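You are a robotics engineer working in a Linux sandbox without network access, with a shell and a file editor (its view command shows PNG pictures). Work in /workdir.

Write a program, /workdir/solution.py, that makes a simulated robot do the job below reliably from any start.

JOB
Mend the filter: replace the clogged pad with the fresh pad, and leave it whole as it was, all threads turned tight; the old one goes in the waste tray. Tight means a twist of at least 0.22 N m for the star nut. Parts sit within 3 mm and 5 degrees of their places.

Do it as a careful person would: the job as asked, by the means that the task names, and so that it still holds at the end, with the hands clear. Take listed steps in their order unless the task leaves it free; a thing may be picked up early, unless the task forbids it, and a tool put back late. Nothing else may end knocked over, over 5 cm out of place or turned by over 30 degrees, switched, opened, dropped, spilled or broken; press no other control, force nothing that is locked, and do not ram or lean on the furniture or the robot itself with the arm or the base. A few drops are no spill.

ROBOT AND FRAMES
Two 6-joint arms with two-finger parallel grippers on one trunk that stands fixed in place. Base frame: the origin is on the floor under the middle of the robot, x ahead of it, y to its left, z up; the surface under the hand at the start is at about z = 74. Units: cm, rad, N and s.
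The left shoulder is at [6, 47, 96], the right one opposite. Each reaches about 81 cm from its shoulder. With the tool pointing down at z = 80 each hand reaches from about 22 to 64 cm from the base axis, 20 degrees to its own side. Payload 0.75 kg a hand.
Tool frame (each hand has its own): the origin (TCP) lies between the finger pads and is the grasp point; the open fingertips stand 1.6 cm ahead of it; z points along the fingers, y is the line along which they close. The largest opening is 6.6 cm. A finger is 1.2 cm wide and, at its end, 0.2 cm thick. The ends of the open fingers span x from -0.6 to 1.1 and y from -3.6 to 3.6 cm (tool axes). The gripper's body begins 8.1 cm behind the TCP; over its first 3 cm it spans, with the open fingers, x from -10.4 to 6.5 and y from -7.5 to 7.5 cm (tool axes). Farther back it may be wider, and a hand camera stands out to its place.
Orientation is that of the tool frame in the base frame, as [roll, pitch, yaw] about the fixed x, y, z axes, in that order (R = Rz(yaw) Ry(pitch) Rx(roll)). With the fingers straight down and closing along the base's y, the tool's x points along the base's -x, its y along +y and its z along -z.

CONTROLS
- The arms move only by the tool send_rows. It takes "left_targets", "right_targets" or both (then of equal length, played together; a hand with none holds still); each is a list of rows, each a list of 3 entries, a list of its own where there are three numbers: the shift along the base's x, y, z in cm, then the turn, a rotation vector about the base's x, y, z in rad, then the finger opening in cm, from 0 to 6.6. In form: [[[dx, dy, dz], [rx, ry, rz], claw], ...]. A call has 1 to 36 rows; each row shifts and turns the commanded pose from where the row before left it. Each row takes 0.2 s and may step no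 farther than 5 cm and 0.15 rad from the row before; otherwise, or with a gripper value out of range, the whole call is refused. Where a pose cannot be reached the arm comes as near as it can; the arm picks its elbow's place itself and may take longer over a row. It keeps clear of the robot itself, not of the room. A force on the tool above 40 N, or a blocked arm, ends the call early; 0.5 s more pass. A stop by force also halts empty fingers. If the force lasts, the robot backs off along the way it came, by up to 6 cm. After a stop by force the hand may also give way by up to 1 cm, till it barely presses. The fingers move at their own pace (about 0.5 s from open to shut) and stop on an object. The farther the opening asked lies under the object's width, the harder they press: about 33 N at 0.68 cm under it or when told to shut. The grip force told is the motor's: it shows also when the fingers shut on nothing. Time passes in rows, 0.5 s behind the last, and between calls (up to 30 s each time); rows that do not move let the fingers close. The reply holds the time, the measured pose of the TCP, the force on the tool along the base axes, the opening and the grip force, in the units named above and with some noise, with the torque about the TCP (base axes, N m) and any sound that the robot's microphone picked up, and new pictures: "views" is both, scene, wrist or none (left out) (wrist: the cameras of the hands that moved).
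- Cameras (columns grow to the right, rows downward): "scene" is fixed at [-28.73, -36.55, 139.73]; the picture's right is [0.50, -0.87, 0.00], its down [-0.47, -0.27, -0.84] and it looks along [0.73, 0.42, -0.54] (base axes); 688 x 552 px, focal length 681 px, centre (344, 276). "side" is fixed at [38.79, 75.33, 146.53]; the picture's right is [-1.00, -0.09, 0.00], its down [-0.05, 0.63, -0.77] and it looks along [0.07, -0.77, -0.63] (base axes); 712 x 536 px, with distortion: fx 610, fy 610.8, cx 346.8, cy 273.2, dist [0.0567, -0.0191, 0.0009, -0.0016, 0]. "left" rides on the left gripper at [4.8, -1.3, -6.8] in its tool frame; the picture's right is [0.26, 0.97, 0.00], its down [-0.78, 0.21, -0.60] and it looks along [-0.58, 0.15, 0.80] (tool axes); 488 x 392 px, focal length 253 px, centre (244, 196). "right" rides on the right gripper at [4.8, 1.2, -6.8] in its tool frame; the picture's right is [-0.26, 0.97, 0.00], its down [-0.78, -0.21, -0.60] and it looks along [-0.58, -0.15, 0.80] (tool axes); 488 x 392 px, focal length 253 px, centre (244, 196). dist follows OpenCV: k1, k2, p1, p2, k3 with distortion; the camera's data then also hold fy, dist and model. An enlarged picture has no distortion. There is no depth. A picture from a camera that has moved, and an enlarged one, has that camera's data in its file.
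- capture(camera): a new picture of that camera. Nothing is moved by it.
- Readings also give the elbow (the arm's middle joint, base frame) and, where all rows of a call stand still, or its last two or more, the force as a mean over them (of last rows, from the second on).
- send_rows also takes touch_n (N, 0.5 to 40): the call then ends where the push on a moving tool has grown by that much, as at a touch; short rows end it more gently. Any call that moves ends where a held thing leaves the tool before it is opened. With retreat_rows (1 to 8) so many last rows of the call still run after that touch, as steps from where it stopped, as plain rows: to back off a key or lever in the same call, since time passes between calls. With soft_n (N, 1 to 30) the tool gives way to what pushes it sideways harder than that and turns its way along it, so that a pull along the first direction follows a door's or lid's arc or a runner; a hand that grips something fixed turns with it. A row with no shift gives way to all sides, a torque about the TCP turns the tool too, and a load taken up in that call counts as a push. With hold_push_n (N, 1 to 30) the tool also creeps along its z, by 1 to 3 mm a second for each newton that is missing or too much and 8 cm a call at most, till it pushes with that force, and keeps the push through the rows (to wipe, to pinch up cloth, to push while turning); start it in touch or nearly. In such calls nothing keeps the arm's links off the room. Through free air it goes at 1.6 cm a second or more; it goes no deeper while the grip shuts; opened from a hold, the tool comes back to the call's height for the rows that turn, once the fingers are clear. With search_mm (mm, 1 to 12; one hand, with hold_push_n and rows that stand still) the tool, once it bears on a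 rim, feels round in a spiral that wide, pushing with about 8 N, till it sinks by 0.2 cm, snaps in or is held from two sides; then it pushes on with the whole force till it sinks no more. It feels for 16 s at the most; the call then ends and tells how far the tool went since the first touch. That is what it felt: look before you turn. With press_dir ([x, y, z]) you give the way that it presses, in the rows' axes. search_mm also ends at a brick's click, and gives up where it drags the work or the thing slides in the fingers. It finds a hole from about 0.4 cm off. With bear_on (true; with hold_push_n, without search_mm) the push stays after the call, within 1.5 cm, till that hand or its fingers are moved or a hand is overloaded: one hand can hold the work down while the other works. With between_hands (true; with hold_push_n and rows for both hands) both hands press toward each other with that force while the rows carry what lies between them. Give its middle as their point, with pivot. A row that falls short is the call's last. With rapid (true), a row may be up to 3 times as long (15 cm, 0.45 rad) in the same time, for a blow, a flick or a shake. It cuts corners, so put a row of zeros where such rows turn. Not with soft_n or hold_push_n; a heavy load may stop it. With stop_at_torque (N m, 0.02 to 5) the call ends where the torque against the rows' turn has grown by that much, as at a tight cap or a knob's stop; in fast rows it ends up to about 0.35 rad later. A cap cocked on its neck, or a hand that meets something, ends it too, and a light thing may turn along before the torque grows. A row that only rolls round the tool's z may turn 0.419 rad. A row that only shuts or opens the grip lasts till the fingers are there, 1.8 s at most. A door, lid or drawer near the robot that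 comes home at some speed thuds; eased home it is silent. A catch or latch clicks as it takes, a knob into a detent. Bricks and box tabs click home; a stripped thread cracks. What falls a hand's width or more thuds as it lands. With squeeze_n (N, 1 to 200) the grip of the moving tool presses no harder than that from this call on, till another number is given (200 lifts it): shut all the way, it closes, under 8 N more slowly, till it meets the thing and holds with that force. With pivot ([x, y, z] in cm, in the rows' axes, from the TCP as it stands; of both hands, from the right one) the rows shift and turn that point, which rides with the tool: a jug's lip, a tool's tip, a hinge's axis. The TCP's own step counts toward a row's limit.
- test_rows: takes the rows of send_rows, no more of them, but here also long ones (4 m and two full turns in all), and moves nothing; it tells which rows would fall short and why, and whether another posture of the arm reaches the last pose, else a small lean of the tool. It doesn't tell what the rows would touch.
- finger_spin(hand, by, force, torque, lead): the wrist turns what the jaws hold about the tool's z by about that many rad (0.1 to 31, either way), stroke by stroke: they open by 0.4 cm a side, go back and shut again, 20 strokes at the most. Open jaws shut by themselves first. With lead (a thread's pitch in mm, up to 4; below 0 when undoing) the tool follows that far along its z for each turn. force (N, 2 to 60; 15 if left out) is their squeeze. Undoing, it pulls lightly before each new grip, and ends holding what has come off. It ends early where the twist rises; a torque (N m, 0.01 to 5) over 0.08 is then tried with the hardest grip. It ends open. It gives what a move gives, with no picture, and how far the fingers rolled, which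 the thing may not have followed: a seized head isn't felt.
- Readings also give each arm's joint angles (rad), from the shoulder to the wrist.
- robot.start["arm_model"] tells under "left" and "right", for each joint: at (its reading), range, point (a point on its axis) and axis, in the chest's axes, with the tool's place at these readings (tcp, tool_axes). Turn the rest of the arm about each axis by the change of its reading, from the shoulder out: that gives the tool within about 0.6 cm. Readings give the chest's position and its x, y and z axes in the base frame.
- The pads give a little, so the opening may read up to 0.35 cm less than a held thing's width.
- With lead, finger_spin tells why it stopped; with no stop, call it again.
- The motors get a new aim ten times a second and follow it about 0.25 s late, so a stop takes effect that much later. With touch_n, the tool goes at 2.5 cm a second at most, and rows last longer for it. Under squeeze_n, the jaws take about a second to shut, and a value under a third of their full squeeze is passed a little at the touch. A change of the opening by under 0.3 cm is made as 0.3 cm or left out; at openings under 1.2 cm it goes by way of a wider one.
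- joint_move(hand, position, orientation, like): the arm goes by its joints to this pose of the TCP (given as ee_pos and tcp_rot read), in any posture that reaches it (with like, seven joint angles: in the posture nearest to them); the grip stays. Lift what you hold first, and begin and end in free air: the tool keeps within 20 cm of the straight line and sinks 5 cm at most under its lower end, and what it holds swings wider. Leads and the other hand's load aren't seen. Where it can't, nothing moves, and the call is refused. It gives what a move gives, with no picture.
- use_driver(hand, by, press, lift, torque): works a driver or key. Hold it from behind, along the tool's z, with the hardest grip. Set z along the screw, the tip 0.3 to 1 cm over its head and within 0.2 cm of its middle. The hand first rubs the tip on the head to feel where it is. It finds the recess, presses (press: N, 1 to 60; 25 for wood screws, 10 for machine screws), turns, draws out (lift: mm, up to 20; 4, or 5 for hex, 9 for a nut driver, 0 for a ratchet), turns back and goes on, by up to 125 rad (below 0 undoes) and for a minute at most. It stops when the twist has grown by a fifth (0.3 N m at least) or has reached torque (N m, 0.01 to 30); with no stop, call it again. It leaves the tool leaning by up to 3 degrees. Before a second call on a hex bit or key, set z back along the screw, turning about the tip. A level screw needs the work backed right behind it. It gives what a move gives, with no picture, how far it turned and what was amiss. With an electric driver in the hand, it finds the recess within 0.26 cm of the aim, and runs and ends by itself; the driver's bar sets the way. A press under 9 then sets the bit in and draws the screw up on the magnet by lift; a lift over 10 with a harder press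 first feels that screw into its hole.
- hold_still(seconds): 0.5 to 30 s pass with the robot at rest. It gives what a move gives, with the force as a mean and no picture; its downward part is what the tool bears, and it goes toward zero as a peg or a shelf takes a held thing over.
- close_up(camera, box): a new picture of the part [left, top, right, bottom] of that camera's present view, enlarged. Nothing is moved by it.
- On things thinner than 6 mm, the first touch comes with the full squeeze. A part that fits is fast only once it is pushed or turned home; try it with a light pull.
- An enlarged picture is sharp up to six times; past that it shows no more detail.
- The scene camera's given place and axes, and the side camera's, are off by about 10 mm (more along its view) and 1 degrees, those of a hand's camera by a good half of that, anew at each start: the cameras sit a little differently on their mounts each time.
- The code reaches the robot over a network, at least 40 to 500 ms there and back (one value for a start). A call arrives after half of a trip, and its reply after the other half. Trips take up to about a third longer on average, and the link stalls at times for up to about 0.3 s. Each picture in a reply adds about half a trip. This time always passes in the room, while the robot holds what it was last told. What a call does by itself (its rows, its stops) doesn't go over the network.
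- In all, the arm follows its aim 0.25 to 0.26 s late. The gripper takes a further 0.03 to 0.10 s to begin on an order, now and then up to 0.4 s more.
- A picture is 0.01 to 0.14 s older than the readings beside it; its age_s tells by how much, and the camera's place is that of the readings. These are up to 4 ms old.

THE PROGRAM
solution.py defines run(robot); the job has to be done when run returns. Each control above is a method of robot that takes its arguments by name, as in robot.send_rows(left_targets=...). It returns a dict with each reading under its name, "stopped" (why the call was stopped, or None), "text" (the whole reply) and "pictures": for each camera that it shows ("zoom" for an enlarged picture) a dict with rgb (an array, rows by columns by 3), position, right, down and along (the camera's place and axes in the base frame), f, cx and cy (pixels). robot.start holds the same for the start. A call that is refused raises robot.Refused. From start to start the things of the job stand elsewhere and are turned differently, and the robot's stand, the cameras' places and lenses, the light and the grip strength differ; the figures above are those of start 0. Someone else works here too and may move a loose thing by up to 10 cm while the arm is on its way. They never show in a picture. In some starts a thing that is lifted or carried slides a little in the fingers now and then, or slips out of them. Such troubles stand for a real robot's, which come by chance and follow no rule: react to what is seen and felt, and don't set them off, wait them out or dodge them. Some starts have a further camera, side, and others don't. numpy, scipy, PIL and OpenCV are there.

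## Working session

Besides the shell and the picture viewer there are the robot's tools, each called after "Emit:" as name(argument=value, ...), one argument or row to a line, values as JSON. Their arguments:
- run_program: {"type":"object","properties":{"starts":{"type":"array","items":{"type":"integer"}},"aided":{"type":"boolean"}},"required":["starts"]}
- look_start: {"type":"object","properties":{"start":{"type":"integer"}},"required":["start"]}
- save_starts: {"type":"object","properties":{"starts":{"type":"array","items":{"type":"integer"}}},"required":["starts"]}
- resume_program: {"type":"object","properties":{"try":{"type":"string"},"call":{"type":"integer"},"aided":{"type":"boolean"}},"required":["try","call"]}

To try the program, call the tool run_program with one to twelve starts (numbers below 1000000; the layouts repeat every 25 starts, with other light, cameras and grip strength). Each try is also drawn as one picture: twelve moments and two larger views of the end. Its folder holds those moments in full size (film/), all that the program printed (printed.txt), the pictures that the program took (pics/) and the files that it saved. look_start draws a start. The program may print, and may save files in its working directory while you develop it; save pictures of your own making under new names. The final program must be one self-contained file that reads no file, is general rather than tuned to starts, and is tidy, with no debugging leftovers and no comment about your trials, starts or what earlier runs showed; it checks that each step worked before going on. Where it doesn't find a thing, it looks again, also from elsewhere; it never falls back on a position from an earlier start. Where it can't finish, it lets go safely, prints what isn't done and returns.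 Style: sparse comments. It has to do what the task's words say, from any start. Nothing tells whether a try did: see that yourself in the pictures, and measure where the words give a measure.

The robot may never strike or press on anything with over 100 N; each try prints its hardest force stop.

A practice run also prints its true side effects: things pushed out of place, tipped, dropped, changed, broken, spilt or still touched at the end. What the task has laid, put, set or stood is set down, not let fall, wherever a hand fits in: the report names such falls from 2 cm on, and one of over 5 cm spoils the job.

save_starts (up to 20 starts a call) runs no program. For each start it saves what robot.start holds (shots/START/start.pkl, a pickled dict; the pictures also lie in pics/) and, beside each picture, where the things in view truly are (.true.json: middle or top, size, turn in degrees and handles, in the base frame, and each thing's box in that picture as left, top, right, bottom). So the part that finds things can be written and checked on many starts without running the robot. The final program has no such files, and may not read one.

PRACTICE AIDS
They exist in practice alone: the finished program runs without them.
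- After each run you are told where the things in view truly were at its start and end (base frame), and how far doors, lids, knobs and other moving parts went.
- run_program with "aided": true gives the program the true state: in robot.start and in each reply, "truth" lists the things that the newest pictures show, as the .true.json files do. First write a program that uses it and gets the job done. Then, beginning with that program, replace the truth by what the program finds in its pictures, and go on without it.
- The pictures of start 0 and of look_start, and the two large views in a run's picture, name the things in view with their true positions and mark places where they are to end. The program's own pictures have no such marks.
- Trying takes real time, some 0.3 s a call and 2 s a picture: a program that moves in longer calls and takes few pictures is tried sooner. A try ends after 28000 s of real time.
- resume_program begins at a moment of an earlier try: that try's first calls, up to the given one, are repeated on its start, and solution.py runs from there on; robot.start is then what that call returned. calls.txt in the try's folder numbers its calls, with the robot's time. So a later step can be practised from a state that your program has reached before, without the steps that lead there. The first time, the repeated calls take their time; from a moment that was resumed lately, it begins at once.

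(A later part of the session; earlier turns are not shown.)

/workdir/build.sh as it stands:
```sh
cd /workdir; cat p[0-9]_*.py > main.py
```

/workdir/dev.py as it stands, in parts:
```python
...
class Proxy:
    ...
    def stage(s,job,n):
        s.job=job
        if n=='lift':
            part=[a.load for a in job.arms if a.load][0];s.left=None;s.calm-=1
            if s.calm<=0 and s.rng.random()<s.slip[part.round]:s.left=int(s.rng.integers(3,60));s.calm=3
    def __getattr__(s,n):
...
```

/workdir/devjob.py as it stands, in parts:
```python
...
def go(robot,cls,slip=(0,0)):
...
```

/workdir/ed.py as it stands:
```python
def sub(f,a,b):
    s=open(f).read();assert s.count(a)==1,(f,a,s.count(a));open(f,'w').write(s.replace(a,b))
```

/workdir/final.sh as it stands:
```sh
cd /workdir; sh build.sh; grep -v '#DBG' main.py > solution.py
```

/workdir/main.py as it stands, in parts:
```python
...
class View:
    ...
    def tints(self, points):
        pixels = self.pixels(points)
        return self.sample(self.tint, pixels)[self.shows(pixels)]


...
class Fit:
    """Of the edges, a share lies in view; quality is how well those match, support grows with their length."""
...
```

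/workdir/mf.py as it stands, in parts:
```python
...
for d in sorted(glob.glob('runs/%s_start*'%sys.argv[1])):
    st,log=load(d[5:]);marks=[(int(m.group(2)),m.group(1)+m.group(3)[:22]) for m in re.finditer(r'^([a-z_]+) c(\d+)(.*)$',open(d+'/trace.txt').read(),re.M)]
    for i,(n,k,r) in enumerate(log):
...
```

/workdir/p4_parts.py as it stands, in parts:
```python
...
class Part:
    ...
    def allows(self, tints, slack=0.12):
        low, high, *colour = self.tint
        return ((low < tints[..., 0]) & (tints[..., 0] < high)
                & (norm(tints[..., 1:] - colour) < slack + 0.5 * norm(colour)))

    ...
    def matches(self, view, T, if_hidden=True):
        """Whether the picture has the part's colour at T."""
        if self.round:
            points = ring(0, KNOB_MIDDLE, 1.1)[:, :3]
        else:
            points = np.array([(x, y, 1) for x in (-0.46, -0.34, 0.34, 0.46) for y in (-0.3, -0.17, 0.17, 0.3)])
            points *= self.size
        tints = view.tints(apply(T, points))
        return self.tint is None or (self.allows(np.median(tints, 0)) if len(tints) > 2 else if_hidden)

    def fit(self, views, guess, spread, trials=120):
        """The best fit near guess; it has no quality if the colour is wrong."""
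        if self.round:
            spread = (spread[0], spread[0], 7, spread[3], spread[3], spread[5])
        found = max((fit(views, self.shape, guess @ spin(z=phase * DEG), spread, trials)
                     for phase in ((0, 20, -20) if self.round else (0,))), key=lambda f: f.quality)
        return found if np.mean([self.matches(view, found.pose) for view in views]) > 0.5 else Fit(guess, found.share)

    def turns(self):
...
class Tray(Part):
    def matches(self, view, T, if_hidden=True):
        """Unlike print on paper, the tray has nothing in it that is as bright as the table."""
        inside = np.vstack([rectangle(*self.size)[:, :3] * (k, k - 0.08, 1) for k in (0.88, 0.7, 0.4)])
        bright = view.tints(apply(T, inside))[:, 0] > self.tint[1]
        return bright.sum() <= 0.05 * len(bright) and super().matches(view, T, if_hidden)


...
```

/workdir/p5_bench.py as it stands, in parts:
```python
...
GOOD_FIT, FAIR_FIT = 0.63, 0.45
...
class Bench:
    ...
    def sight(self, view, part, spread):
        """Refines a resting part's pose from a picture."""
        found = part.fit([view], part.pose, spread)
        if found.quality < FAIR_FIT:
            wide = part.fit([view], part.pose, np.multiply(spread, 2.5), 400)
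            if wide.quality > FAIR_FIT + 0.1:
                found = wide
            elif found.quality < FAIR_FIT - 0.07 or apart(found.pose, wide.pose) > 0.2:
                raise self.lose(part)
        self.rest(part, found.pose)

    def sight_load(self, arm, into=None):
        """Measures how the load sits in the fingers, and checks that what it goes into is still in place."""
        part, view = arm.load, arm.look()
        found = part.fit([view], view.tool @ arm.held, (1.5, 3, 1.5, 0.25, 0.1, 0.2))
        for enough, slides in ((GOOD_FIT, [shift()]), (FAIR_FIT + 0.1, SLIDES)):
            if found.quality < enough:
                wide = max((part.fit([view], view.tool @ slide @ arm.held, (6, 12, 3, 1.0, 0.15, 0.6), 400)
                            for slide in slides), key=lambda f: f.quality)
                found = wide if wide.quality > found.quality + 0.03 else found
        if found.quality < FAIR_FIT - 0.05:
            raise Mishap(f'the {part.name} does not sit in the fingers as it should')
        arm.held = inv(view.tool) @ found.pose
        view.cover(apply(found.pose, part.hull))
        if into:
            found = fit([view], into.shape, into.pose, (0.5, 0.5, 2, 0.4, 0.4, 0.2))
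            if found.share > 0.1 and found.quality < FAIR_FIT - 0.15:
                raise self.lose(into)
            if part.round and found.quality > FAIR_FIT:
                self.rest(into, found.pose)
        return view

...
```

View /workdir/pics/a.png

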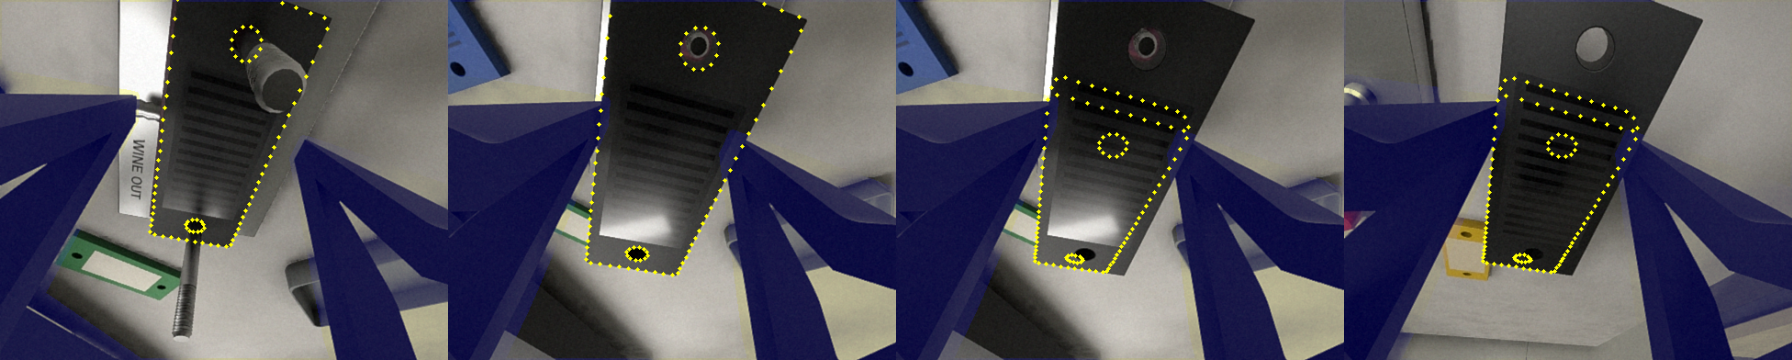

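```bash
cd /workdir && grep -H TINT runs/01[89]*/trace.txt runs/03[35]*/trace.txt | grep -E "q0\.(6[3-9]|[789])" | awk '{k=$1" "$4" "$5; if(!(k in s)){s[k]=1; print}}' | sed 's#runs/##; s#/trace.txt##' | cut -c1-150 | head -30
python - <<'E'
from ed import sub
sub('p4_parts.py','''        """Whether the picture has the part's colour at T."""
''','''        """Whether the picture has the part's colour at T, all over or where there is no glare."""
''')
sub('p4_parts.py','''        return self.tint is None or (self.allows(np.median(tints, 0)) if len(tints) > 2 else if_hidden)

    def fit(self, views, guess, spread, trials=120):
        """The best fit near guess; it has no quality if the colour is wrong."""
''','''        if self.tint is None or len(tints) < 3:
            return self.tint is None or if_hidden
        darker = tints[tints[:, 0] <= np.median(tints[:, 0])]
        return any(self.allows(np.median(samples, 0)) for samples in (tints, darker))

    def fit(self, views, guess, spread, trials=120, sure=1.0):
        """The best fit near guess; it has no quality if the colour is wrong, unless its edges make it sure."""
''')
sub('p4_parts.py','''        return found if np.mean([self.matches(view, found.pose) for view in views]) > 0.5 else Fit(guess, found.share)
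''','''        if found.quality > sure or np.mean([self.matches(view, found.pose) for view in views]) > 0.5:
            return found
        return Fit(guess, found.share)
''')
sub('p5_bench.py','''        found = part.fit([view], part.pose, spread)
        if found.quality < FAIR_FIT:''','''        found = part.fit([view], part.pose, spread, sure=GOOD_FIT)
        if found.quality < FAIR_FIT:''')
sub('p5_bench.py','''view.tool @ arm.held, (1.5, 3, 1.5, 0.25, 0.1, 0.2))''','''view.tool @ arm.held, (1.5, 3, 1.5, 0.25, 0.1, 0.2), sure=GOOD_FIT)''')
E
sh build.sh; cat replay.py | head -40
```

```text
019_start12:  fit#253 c176 survey star nut q0.72 s25 v1.00 [ 0.8  0.2 -1.8] [-0.04  0.3  -0.07] TINT [48.5 32.  75.8] tilt 91
019_start12:  fit#256 c179 sight star nut q0.77 s16 v1.00 [-0.1 -0.3 -1.2] [-0.01  0.13  0.06] TINT
019_start8:  fit#419 c733 survey star nut q0.69 s21 v1.00 [ 0.2 -0.3  2.8] [0.   0.01 0.09] TINT [44.2 23.3 75.7] tilt 90
035_start109:  fit#157 c359 spot fresh pad q0.66 s31 v0.76 [ 0.2 -0.3 -1.3] [-0.57 -0.13  0.14] TINT
"""python3 replay.py RUN MODULE : re-runs the same code on the logged replies, dumps arm state per send"""
import sys,pickle,io,contextlib,importlib,numpy as np,lg
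sys.path.insert(0,'/tmp');M=importlib.import_module(sys.argv[2]);st,log=lg.load(sys.argv[1])
class R:
    start=st;i=0
    def off(s,n):s.i+=1
    def truth(s,*n):s.i+=1;return []
    def __getattr__(s,n):
        def f(**k):
            if log[s.i][0]!=n and log[s.i][1].get('camera')=='scene':s.i+=1
            assert log[s.i][0]==n,(s.i,n);s.i+=1;return log[s.i-1][2]
        return f
r=R();S=[];_s=M.Arm.send
def send(a,rows,**k):
    try:return _s(a,rows,**k)
    finally:S.append(dict(i=r.i-1,hand=a.hand,bias=a.bias.copy(),slack=a.slack.copy(),q=a.q,qc=a.inverse(rows[-1][0],a.q),who=[sys._getframe(d).f_code.co_name for d in(1,2,3)],load=a.load and a.load.name,goal=sys._getframe(1).f_locals.get('goals',[None])[-1],tool=a.tool,offsets=a.offsets))
M.Arm.send=send
_r=M.Job.recover
def rec(s):r.i+=1;_r(s)
M.Job.recover=rec
try:
    with contextlib.redirect_stdout(io.StringIO()):M.Job(r).work()
except Exception as e:print(repr(e))
pickle.dump(S,open('/tmp/S_%s.pkl'%sys.argv[1],'wb'));print(r.i,len(log))
```

```bash
cd /workdir && sed -i 's/s.left=int(s.rng.integers(3,60))/s.left=int(s.rng.integers(5,26))/' dev.py && cat > solution.py <<'E'
import sys; sys.path.insert(0,'/workdir')
from devjob import *
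def run(robot): go(robot,Dev,slip=(.7,.3))
E
```

```text
(no output)
```

Emit:
run_program(
  starts=[175,176,178,180,182,185,187,189,191,193,196,198],
  aided=true,
)

```text
start 175: the program ran to its end; ended at 1665 s after 1062 calls; force stops 0; side effects: none; picture: runs/040_start175/film.png
truly, at the start (base frame, cm): filter foot middle [39.9, 10.0, 79.7], turned -62.0 degrees; fresh pad middle [39.6, -30.1, 74.4], turned -148.0 degrees; collector plate middle [39.9, 10.0, 79.1], turned -62.0 degrees; feed plate middle [39.9, 10.0, 80.5], turned -62.0 degrees; coarse pad middle [39.9, 10.0, 81.6], turned -62.0 degrees; head plate middle [39.9, 10.0, 83.9], turned -62.0 degrees; star nut middle [37.7, 14.3, 84.6], turned -62.0 degrees; star nut middle [42.2, 5.8, 84.6], turned -62.0 degrees; clogged pad middle [39.9, 10.0, 77.9], turned -62.0 degrees; scrap top [57.0, -25.0, 74.4], turned -90.0 degrees
truly, at the end (base frame, cm): filter foot middle [39.9, 10.1, 79.7], turned -63.0 degrees; fresh pad middle [40.0, 10.0, 77.9], turned -63.0 degrees; collector plate middle [39.9, 10.1, 79.1], turned -63.0 degrees; feed plate middle [39.9, 10.0, 80.5], turned -63.0 degrees; coarse pad middle [39.8, 10.1, 81.6], turned -63.0 degrees; head plate middle [39.9, 10.0, 83.9], turned -63.0 degrees; star nut middle [37.7, 14.3, 84.6], turned -122.0 degrees; star nut middle [42.1, 5.8, 84.6], turned -114.0 degrees; clogged pad middle [56.9, -24.9, 74.8], turned -90.0 degrees; scrap top [57.0, -25.0, 74.4], turned -90.0 degrees; waste tray middle [57.0, -25.0, 75.4], turned -90.0 degrees
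head plate slip. | collector plate slip. | clogged pad slip. | collector plate slip. | head plate slip. | star nut slip. | The filter has the fresh pad and tight nuts;

start 176: the program ran to its end; ended at 1545 s after 889 calls; force stops 0; side effects: none; picture: runs/040_start176/film.png
truly, at the start (base frame, cm): filter foot middle [47.8, 15.2, 79.7], turned -138.0 degrees; fresh pad middle [47.3, -3.9, 74.4], turned -5.0 degrees; collector plate middle [47.8, 15.2, 79.1], turned -138.0 degrees; feed plate middle [47.8, 15.2, 80.5], turned -138.0 degrees; coarse pad middle [47.8, 15.2, 81.6], turned -138.0 degrees; head plate middle [47.8, 15.2, 83.9], turned -138.0 degrees; star nut middle [51.4, 18.4, 84.6], turned -138.0 degrees; star nut middle [44.2, 12.0, 84.6], turned -138.0 degrees; clogged pad middle [47.8, 15.2, 77.9], turned -138.0 degrees; scrap top [36.4, -15.8, 74.4], turned -1.0 degrees; waste tray middle [36.4, -15.8, 75.4], turned -1.0 degrees
truly, at the end (base frame, cm): filter foot middle [47.8, 15.2, 79.7], turned -138.0 degrees; fresh pad middle [47.9, 15.2, 77.9], turned 42.0 degrees; collector plate middle [47.8, 15.1, 79.1], turned -138.0 degrees; feed plate middle [47.9, 15.1, 80.5], turned -138.0 degrees; coarse pad middle [47.8, 15.1, 81.6], turned -139.0 degrees; head plate middle [47.8, 15.0, 83.9], turned -139.0 degrees; star nut middle [51.4, 18.4, 84.6], turned -82.0 degrees; star nut middle [44.2, 12.0, 84.6], turned -132.0 degrees; clogged pad middle [36.5, -15.8, 74.8], turned -1.0 degrees; scrap top [36.4, -15.8, 74.4], turned -1.0 degrees; waste tray middle [36.4, -15.8, 75.4], turned -1.0 degrees
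star nut slip. | head plate slip. | collector plate slip. | collector plate slip. | coarse pad slip. | The filter has the fresh pad and tight nuts;

start 178: the program ran to its end; ended at 1592 s after 1016 calls; force stops 0; side effects: none; picture: runs/040_start178/film.png
truly, at the start (base frame, cm): filter foot middle [46.5, 17.5, 79.7], turned -54.0 degrees; fresh pad middle [37.9, -13.5, 74.4], turned -57.0 degrees; collector plate middle [46.5, 17.5, 79.1], turned -54.0 degrees; feed plate middle [46.5, 17.5, 80.5], turned -54.0 degrees; coarse pad middle [46.5, 17.5, 81.6], turned -54.0 degrees; head plate middle [46.5, 17.5, 83.9], turned -54.0 degrees; star nut middle [43.7, 21.3, 84.6], turned -54.0 degrees; star nut middle [49.4, 13.6, 84.6], turned -54.0 degrees; clogged pad middle [46.5, 17.5, 77.9], turned -54.0 degrees; scrap top [57.0, -15.0, 74.4], turned -90.0 degrees; waste tray middle [57.0, -15.0, 75.4], turned -90.0 degrees
truly, at the end (base frame, cm): filter foot middle [46.5, 17.5, 79.7], turned -53.0 degrees; fresh pad middle [46.6, 17.5, 77.9], turned -53.0 degrees; collector plate middle [46.6, 17.4, 79.1], turned -54.0 degrees; feed plate middle [46.4, 17.5, 80.5], turned -54.0 degrees; coarse pad middle [46.5, 17.6, 81.6], turned -53.0 degrees; head plate middle [46.5, 17.5, 83.9], turned -53.0 degrees; star nut middle [43.6, 21.4, 84.6], turned 2.0 degrees; star nut middle [74.8, 36.2, 75.1], turned -69.0 degrees; clogged pad middle [56.8, -15.2, 74.8], turned -90.0 degrees; scrap top [57.0, -15.0, 74.4], turned -90.0 degrees
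star nut slip. | head plate slip. | collector plate slip. | clogged pad slip. | feed plate slip. | coarse pad slip. | star nut is not where it should be. | star nut slip. | Giving up: the star nut is nowhere to be seen | Not done: the star nut is not on the filter;

start 180: the program ran to its end; ended at 1943 s after 1114 calls; force stops 0; side effects: none; picture: runs/040_start180/film.png
truly, at the start (base frame, cm): filter foot middle [40.8, 18.2, 79.7], turned -66.0 degrees; fresh pad middle [34.2, -15.2, 74.4], turned 161.0 degrees; collector plate middle [40.8, 18.2, 79.1], turned -66.0 degrees; feed plate middle [40.8, 18.2, 80.5], turned -66.0 degrees; coarse pad middle [40.8, 18.2, 81.6], turned -66.0 degrees; head plate middle [40.8, 18.2, 83.9], turned -66.0 degrees; star nut middle [38.8, 22.6, 84.6], turned -66.0 degrees; star nut middle [42.8, 13.8, 84.6], turned -66.0 degrees; clogged pad middle [40.8, 18.2, 77.9], turned -66.0 degrees; scrap top [52.0, -15.0, 74.4], turned -90.0 degrees; waste tray middle [52.0, -15.0, 75.4], turned -90.0 degrees
truly, at the end (base frame, cm): filter foot middle [40.6, 18.3, 79.7], turned -66.0 degrees; fresh pad middle [40.6, 18.1, 77.9], turned -66.0 degrees; collector plate middle [40.6, 18.1, 79.1], turned -65.0 degrees; feed plate middle [40.7, 18.2, 80.5], turned -66.0 degrees; coarse pad middle [40.5, 18.2, 81.6], turned -65.0 degrees; head plate middle [40.5, 18.1, 83.9], turned -66.0 degrees; star nut middle [38.6, 22.6, 84.6], turned 41.0 degrees; star nut middle [42.6, 13.9, 84.6], turned -79.0 degrees; clogged pad middle [51.9, -15.0, 74.8], turned -90.0 degrees; scrap top [51.9, -15.0, 74.4], turned -90.0 degrees
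coarse pad slip. | clogged pad slip. | clogged pad is not where it should be. | clogged pad is not where it should be. | fresh pad slip. | feed plate slip. | coarse pad slip. | head plate slip. | The filter has the fresh pad and tight nuts;

start 182: the program ran to its end; ended at 1551 s after 1067 calls; force stops 0; side effects: none; picture: runs/040_start182/film.png
truly, at the start (base frame, cm): filter foot middle [39.4, 13.2, 79.7], turned -111.0 degrees; fresh pad middle [26.7, -8.1, 74.4], turned 156.0 degrees; collector plate middle [39.4, 13.2, 79.1], turned -111.0 degrees; feed plate middle [39.4, 13.2, 80.5], turned -111.0 degrees; coarse pad middle [39.4, 13.2, 81.6], turned -111.0 degrees; head plate middle [39.4, 13.2, 83.9], turned -111.0 degrees; star nut middle [41.1, 17.7, 84.6], turned -111.0 degrees; star nut middle [37.6, 8.7, 84.6], turned -111.0 degrees; clogged pad middle [39.4, 13.2, 77.9], turned -111.0 degrees; scrap top [52.0, -20.0, 74.4], turned -90.0 degrees; filter leaflet middle [70.7, 20.1, 87.3], turned -100.0 degrees; waste tray middle [52.0, -20.0, 75.4], turned -90.0 degrees
truly, at the end (base frame, cm): filter foot middle [39.3, 13.2, 79.7], turned -111.0 degrees; fresh pad middle [39.4, 13.2, 77.9], turned 69.0 degrees; collector plate middle [39.3, 13.3, 79.1], turned -111.0 degrees; feed plate middle [39.3, 13.3, 80.5], turned -111.0 degrees; coarse pad middle [39.4, 13.2, 81.6], turned -111.0 degrees; head plate middle [39.3, 13.3, 83.9], turned -111.0 degrees; star nut middle [41.0, 17.7, 84.6], turned -95.0 degrees; star nut middle [37.5, 8.7, 84.6], turned -63.0 degrees; clogged pad middle [52.4, -20.1, 74.8], turned -91.0 degrees; scrap top [52.0, -20.0, 74.4], turned -90.0 degrees; waste tray middle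 [52.0, -20.0, 75.4], turned -90.0 degrees
star nut slip. | feed plate slip. | clogged pad slip. | fresh pad slip. | coarse pad slip. | star nut slip. | The filter has the fresh pad and tight nuts;

start 185: the program ran to its end; ended at 1460 s after 1168 calls; force stops 0; side effects: none; picture: runs/040_start185/film.png
truly, at the start (base frame, cm): filter foot middle [45.2, 2.1, 79.7], turned -107.0 degrees; fresh pad middle [39.1, -22.6, 74.4], turned 155.0 degrees; collector plate middle [45.2, 2.1, 79.1], turned -107.0 degrees; feed plate middle [45.2, 2.1, 80.5], turned -107.0 degrees; coarse pad middle [45.2, 2.1, 81.6], turned -107.0 degrees; head plate middle [45.2, 2.1, 83.9], turned -107.0 degrees; star nut middle [46.6, 6.7, 84.6], turned -107.0 degrees; star nut middle [43.8, -2.5, 84.6], turned -107.0 degrees; clogged pad middle [45.2, 2.1, 77.9], turned -107.0 degrees; scrap top [57.0, -25.0, 74.4], turned -90.0 degrees; waste tray middle [57.0, -25.0, 75.4], turned -90.0 degrees
truly, at the end (base frame, cm): filter foot middle [41.8, 4.0, 79.7], turned -120.0 degrees; fresh pad middle [41.7, 4.1, 77.9], turned 60.0 degrees; collector plate middle [41.7, 4.1, 79.1], turned -120.0 degrees; feed plate middle [41.7, 4.1, 80.5], turned -120.0 degrees; coarse pad middle [41.9, 4.0, 81.6], turned 60.0 degrees; head plate middle [41.7, 4.2, 83.9], turned -120.0 degrees; star nut middle [44.2, 8.2, 84.6], turned 34.0 degrees; star nut middle [39.4, -0.1, 84.6], turned -10.0 degrees; clogged pad middle [56.9, -25.3, 74.8], turned 90.0 degrees; scrap top [57.0, -25.0, 74.4], turned -90.0 degrees; waste tray middle [57.0, -25.0, 75.4], turned -90.0 degrees
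coarse pad slip. | clogged pad slip. | fresh pad slip. | coarse pad slip. | star nut slip. | The filter has the fresh pad and tight nuts;

start 187: the program ran to its end; ended at 1637 s after 962 calls; force stops 0; side effects: none; picture: runs/040_start187/film.png
truly, at the start (base frame, cm): filter foot middle [43.5, 19.1, 79.7], turned -53.0 degrees; fresh pad middle [49.0, -0.3, 74.4], turned -16.0 degrees; collector plate middle [43.5, 19.1, 79.1], turned -53.0 degrees; feed plate middle [43.5, 19.1, 80.5], turned -53.0 degrees; coarse pad middle [43.5, 19.1, 81.6], turned -53.0 degrees; head plate middle [43.5, 19.1, 83.9], turned -53.0 degrees; star nut middle [40.7, 23.0, 84.6], turned -53.0 degrees; star nut middle [46.4, 15.3, 84.6], turned -53.0 degrees; clogged pad middle [43.5, 19.1, 77.9], turned -53.0 degrees; scrap top [43.4, -16.8, 74.4], turned 140.0 degrees; waste tray middle [43.4, -16.8, 75.4], turned 140.0 degrees
truly, at the end (base frame, cm): filter foot middle [43.5, 19.1, 79.7], turned -53.0 degrees; fresh pad middle [43.6, 19.0, 77.9], turned -54.0 degrees; collector plate middle [43.6, 19.1, 79.1], turned -54.0 degrees; feed plate middle [43.6, 19.1, 80.5], turned -54.0 degrees; coarse pad middle [43.4, 19.0, 81.6], turned -54.0 degrees; head plate middle [43.4, 19.1, 83.9], turned -54.0 degrees; star nut middle [40.6, 22.9, 84.6], turned -52.0 degrees; star nut middle [46.3, 15.2, 84.6], turned 53.0 degrees; clogged pad middle [43.7, -16.6, 74.8], turned 139.0 degrees; scrap top [43.4, -16.8, 74.4], turned 140.0 degrees; waste tray middle [43.4, -16.8, 75.4], turned 140.0 degrees
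star nut slip. | coarse pad slip. | clogged pad slip. | fresh pad slip. | feed plate slip. | star nut slip. | fingers did not get round the star nut. | The filter has the fresh pad and tight nuts;

start 189: the program ran to its end; ended at 684 s after 283 calls; force stops 0; side effects: none; picture: runs/040_start189/film.png
truly, at the start (base frame, cm): filter foot middle [37.6, -0.8, 79.7], turned -97.0 degrees; fresh pad middle [54.5, -9.3, 74.4], turned -101.0 degrees; collector plate middle [37.6, -0.8, 79.1], turned -97.0 degrees; feed plate middle [37.6, -0.8, 80.5], turned -97.0 degrees; coarse pad middle [37.6, -0.8, 81.6], turned -97.0 degrees; head plate middle [37.6, -0.8, 83.9], turned -97.0 degrees; star nut middle [38.1, 4.0, 84.6], turned -97.0 degrees; star nut middle [37.0, -5.5, 84.6], turned -97.0 degrees; clogged pad middle [37.6, -0.8, 77.9], turned -97.0 degrees; scrap top [52.0, -30.0, 74.4], turned -90.0 degrees
truly, at the end (base frame, cm): filter foot middle [35.8, 1.6, 79.7], turned -103.0 degrees; fresh pad middle [54.5, -9.3, 74.4], turned -101.0 degrees; collector plate middle [35.8, 1.6, 79.1], turned -103.0 degrees; feed plate middle [35.8, 1.6, 80.5], turned -103.0 degrees; coarse pad middle [35.8, 1.6, 81.6], turned -103.0 degrees; head plate middle [35.8, 1.6, 83.9], turned -103.0 degrees; star nut middle [18.1, 2.5, 75.7], turned 51.0 degrees; star nut middle [34.7, -3.1, 84.6], turned -103.0 degrees; clogged pad middle [35.8, 1.6, 77.9], turned -103.0 degrees; scrap top [52.0, -30.0, 74.4], turned -90.0 degrees; waste tray middle [52.0, -30.0, 75.4], turned -90.0 degrees
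star nut slip. | star nut is not where it should be. | Giving up: the star nut is nowhere to be seen | Not done: the clogged pad is not in the waste

start 191: the program ran to its end; ended at 473 s after 256 calls; force stops 0; side effects: sf nut0 on the floor; picture: runs/040_start191/film.png
truly, at the start (base frame, cm): filter foot middle [54.9, 25.8, 79.7], turned -56.0 degrees; fresh pad middle [36.4, -2.5, 74.4], turned -56.0 degrees; collector plate middle [54.9, 25.8, 79.1], turned -56.0 degrees; feed plate middle [54.9, 25.8, 80.5], turned -56.0 degrees; coarse pad middle [54.9, 25.8, 81.6], turned -56.0 degrees; head plate middle [54.9, 25.8, 83.9], turned -56.0 degrees; star nut middle [52.2, 29.8, 84.6], turned -56.0 degrees; star nut middle [57.6, 21.9, 84.6], turned -56.0 degrees; clogged pad middle [54.9, 25.8, 77.9], turned -56.0 degrees; scrap top [52.0, -2.8, 74.4], turned -98.0 degrees; waste tray middle [52.0, -2.8, 75.4], turned -98.0 degrees
truly, at the end (base frame, cm): filter foot middle [54.0, 25.7, 79.7], turned -57.0 degrees; fresh pad middle [36.4, -2.5, 74.4], turned -56.0 degrees; collector plate middle [54.0, 25.7, 79.1], turned -57.0 degrees; feed plate middle [54.0, 25.7, 80.5], turned -57.0 degrees; coarse pad middle [54.0, 25.7, 81.6], turned -57.0 degrees; head plate middle [54.0, 25.7, 83.9], turned -57.0 degrees; star nut middle [72.7, -96.8, 1.1], turned 110.0 degrees; star nut middle [43.3, 21.0, 75.1], turned 67.0 degrees; clogged pad middle [54.0, 25.7, 77.9], turned -57.0 degrees; scrap top [52.0, -2.8, 74.4], turned -98.0 degrees
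star nut slip. | Giving up: the star nut is nowhere to be seen | Not done: the clogged pad is not in the waste

start 193: the program ran to its end; ended at 1924 s after 1091 calls; force stops 0; side effects: sf clogged was dropped, not set down; picture: runs/040_start193/film.png
truly, at the start (base frame, cm): filter foot middle [48.0, 20.0, 79.7], turned -28.0 degrees; fresh pad middle [32.7, -22.6, 74.4], turned -101.0 degrees; collector plate middle [48.0, 20.0, 79.1], turned -28.0 degrees; feed plate middle [48.0, 20.0, 80.5], turned -28.0 degrees; coarse pad middle [48.0, 20.0, 81.6], turned -28.0 degrees; head plate middle [48.0, 20.0, 83.9], turned -28.0 degrees; star nut middle [43.8, 22.3, 84.6], turned -28.0 degrees; star nut middle [52.3, 17.8, 84.6], turned -28.0 degrees; clogged pad middle [48.0, 20.0, 77.9], turned -28.0 degrees; scrap top [52.0, -20.0, 74.4], turned -90.0 degrees; waste tray middle [52.0, -20.0, 75.4], turned -90.0 degrees
truly, at the end (base frame, cm): filter foot middle [48.0, 20.0, 79.7], turned -28.0 degrees; fresh pad middle [48.0, 20.0, 77.9], turned -28.0 degrees; collector plate middle [48.0, 19.9, 79.1], turned -28.0 degrees; feed plate middle [48.0, 20.0, 80.5], turned -28.0 degrees; coarse pad middle [48.0, 19.9, 81.6], turned -29.0 degrees; head plate middle [47.9, 20.0, 83.9], turned -28.0 degrees; star nut middle [43.7, 22.3, 84.6], turned -24.0 degrees; star nut middle [52.2, 17.8, 84.6], turned 96.0 degrees; clogged pad middle [52.0, -20.4, 74.8], turned -91.0 degrees; scrap top [52.0, -20.0, 74.4], turned -90.0 degrees; waste tray middle [52.0, -20.0, 75.4], turned -90.0 degrees
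coarse pad slip. | clogged pad slip. | feed plate slip. | coarse pad slip. | star nut is not where it should be. | The filter has the fresh pad and tight nuts;

start 196: the program ran to its end; ended at 1971 s after 1033 calls; force stops 0; side effects: none; picture: runs/040_start196/film.png
truly, at the start (base frame, cm): filter foot middle [44.6, 11.7, 79.7], turned -155.0 degrees; fresh pad middle [34.7, -4.8, 74.4], turned 7.0 degrees; collector plate middle [44.6, 11.7, 79.1], turned -155.0 degrees; feed plate middle [44.6, 11.7, 80.5], turned -155.0 degrees; coarse pad middle [44.6, 11.7, 81.6], turned -155.0 degrees; head plate middle [44.6, 11.7, 83.9], turned -155.0 degrees; star nut middle [49.0, 13.7, 84.6], turned -155.0 degrees; star nut middle [40.3, 9.6, 84.6], turned -155.0 degrees; clogged pad middle [44.6, 11.7, 77.9], turned -155.0 degrees; scrap top [57.0, -15.0, 74.4], turned -90.0 degrees; waste tray middle [57.0, -15.0, 75.4], turned -90.0 degrees
truly, at the end (base frame, cm): filter foot middle [44.6, 11.8, 79.7], turned -155.0 degrees; fresh pad middle [44.7, 11.7, 77.9], turned 26.0 degrees; collector plate middle [44.7, 11.8, 79.1], turned -155.0 degrees; feed plate middle [44.6, 11.7, 80.5], turned -155.0 degrees; coarse pad middle [44.7, 11.7, 81.6], turned -155.0 degrees; head plate middle [44.6, 11.8, 83.9], turned -155.0 degrees; star nut middle [48.9, 13.8, 84.6], turned -90.0 degrees; star nut middle [40.2, 9.7, 84.6], turned -105.0 degrees; clogged pad middle [57.0, -14.8, 74.8], turned 89.0 degrees; scrap top [56.8, -15.0, 74.4], turned -91.0 degrees
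star nut slip. | collector plate slip. | fresh pad slip. | feed plate slip. | coarse pad is not where it should be. | star nut is not where it should be. | star nut slip. | The filter has the fresh pad and tight nuts;

start 198: the program ran to its end; ended at 1405 s after 1105 calls; force stops 0; side effects: none; picture: runs/040_start198/film.png
truly, at the start (base frame, cm): filter foot middle [45.9, 26.1, 79.7], turned -24.0 degrees; fresh pad middle [41.6, 4.0, 74.4], turned -99.0 degrees; collector plate middle [45.9, 26.1, 79.1], turned -24.0 degrees; feed plate middle [45.9, 26.1, 80.5], turned -24.0 degrees; coarse pad middle [45.9, 26.1, 81.6], turned -24.0 degrees; head plate middle [45.9, 26.1, 83.9], turned -24.0 degrees; star nut middle [41.5, 28.0, 84.6], turned -24.0 degrees; star nut middle [50.3, 24.1, 84.6], turned -24.0 degrees; clogged pad middle [45.9, 26.1, 77.9], turned -24.0 degrees; scrap top [36.5, -12.7, 74.4], turned -179.0 degrees; waste tray middle [36.5, -12.7, 75.4], turned -179.0 degrees
truly, at the end (base frame, cm): filter foot middle [45.9, 26.0, 79.7], turned -24.0 degrees; fresh pad middle [46.0, 26.0, 77.9], turned -23.0 degrees; collector plate middle [46.0, 26.0, 79.1], turned -24.0 degrees; feed plate middle [46.0, 25.9, 80.5], turned -24.0 degrees; coarse pad middle [46.0, 26.0, 81.6], turned -24.0 degrees; head plate middle [46.0, 25.9, 83.9], turned -24.0 degrees; star nut middle [41.5, 28.0, 84.6], turned 63.0 degrees; star nut middle [50.3, 24.1, 84.6], turned 42.0 degrees; clogged pad middle [36.5, -13.0, 74.8], turned -179.0 degrees; scrap top [36.5, -13.0, 74.4], turned -179.0 degrees; waste tray middle [36.5, -13.0, 75.4], turned -179.0 degrees
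coarse pad slip. | clogged pad slip. | clogged pad slip. | clogged pad slip. | clogged pad slip. | feed plate slip. | head plate slip. | The filter has the fresh pad and tight nuts;
```

```bash
cd /workdir && sh final.sh && wc solution.py && awk 'length>120' solution.py | wc -l && cp solution.py /tmp/sol_v5.py && diff /tmp/sol_v4.py solution.py; ls runs | tail -20
```

```text
 1627  9275 76470 solution.py
0
713c713
<         """Whether the picture has the part's colour at T."""
---
>         """Whether the picture has the part's colour at T, all over or where there is no glare."""
720c720,723
<         return self.tint is None or (self.allows(np.median(tints, 0)) if len(tints) > 2 else if_hidden)
---
>         if self.tint is None or len(tints) < 3:
>             return self.tint is None or if_hidden
>         darker = tints[tints[:, 0] <= np.median(tints[:, 0])]
>         return any(self.allows(np.median(samples, 0)) for samples in (tints, darker))
722,723c725,726
<     def fit(self, views, guess, spread, trials=120):
<         """The best fit near guess; it has no quality if the colour is wrong."""
---
>     def fit(self, views, guess, spread, trials=120, sure=1.0):
>         """The best fit near guess; it has no quality if the colour is wrong, unless its edges make it sure."""
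728c731,733
<         return found if np.mean([self.matches(view, found.pose) for view in views]) > 0.5 else Fit(guess, found.share)
---
>         if found.quality > sure or np.mean([self.matches(view, found.pose) for view in views]) > 0.5:
>             return found
>         return Fit(guess, found.share)
879c884
<         found = part.fit([view], part.pose, spread)
---
>         found = part.fit([view], part.pose, spread, sure=GOOD_FIT)
891c896
<         found = part.fit([view], view.tool @ arm.held, (1.5, 3, 1.5, 0.25, 0.1, 0.2))
---
>         found = part.fit([view], view.tool @ arm.held, (1.5, 3, 1.5, 0.25, 0.1, 0.2), sure=GOOD_FIT)
976c981
<                      if -0.8 < part.lowest(T) - TABLE < (STUD_TOP + 1 if apart(T, self.foot.pose) < 6 else 3)]
---
>                      if -0.8 < part.lowest(T) - TABLE < (STUD_TOP + 1 if apart(T, self.foot.pose) < 11 else 3)]
1011c1016
<         point = np.r_[centre, TABLE + (7 if apart(place, self.foot.pose) < 8 else 1)]
---
>         point = np.r_[centre, TABLE + np.clip(16 - apart(place, self.foot.pose), 1, 7)]
037_start160
037_start163
037_start164
037_start165
037_start167
037_start170
037_start173
039_start163
040_start175
040_start176
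040_start178
040_start180
040_start182
040_start185
040_start187
040_start189
040_start191
040_start193
040_start196
040_start198
```

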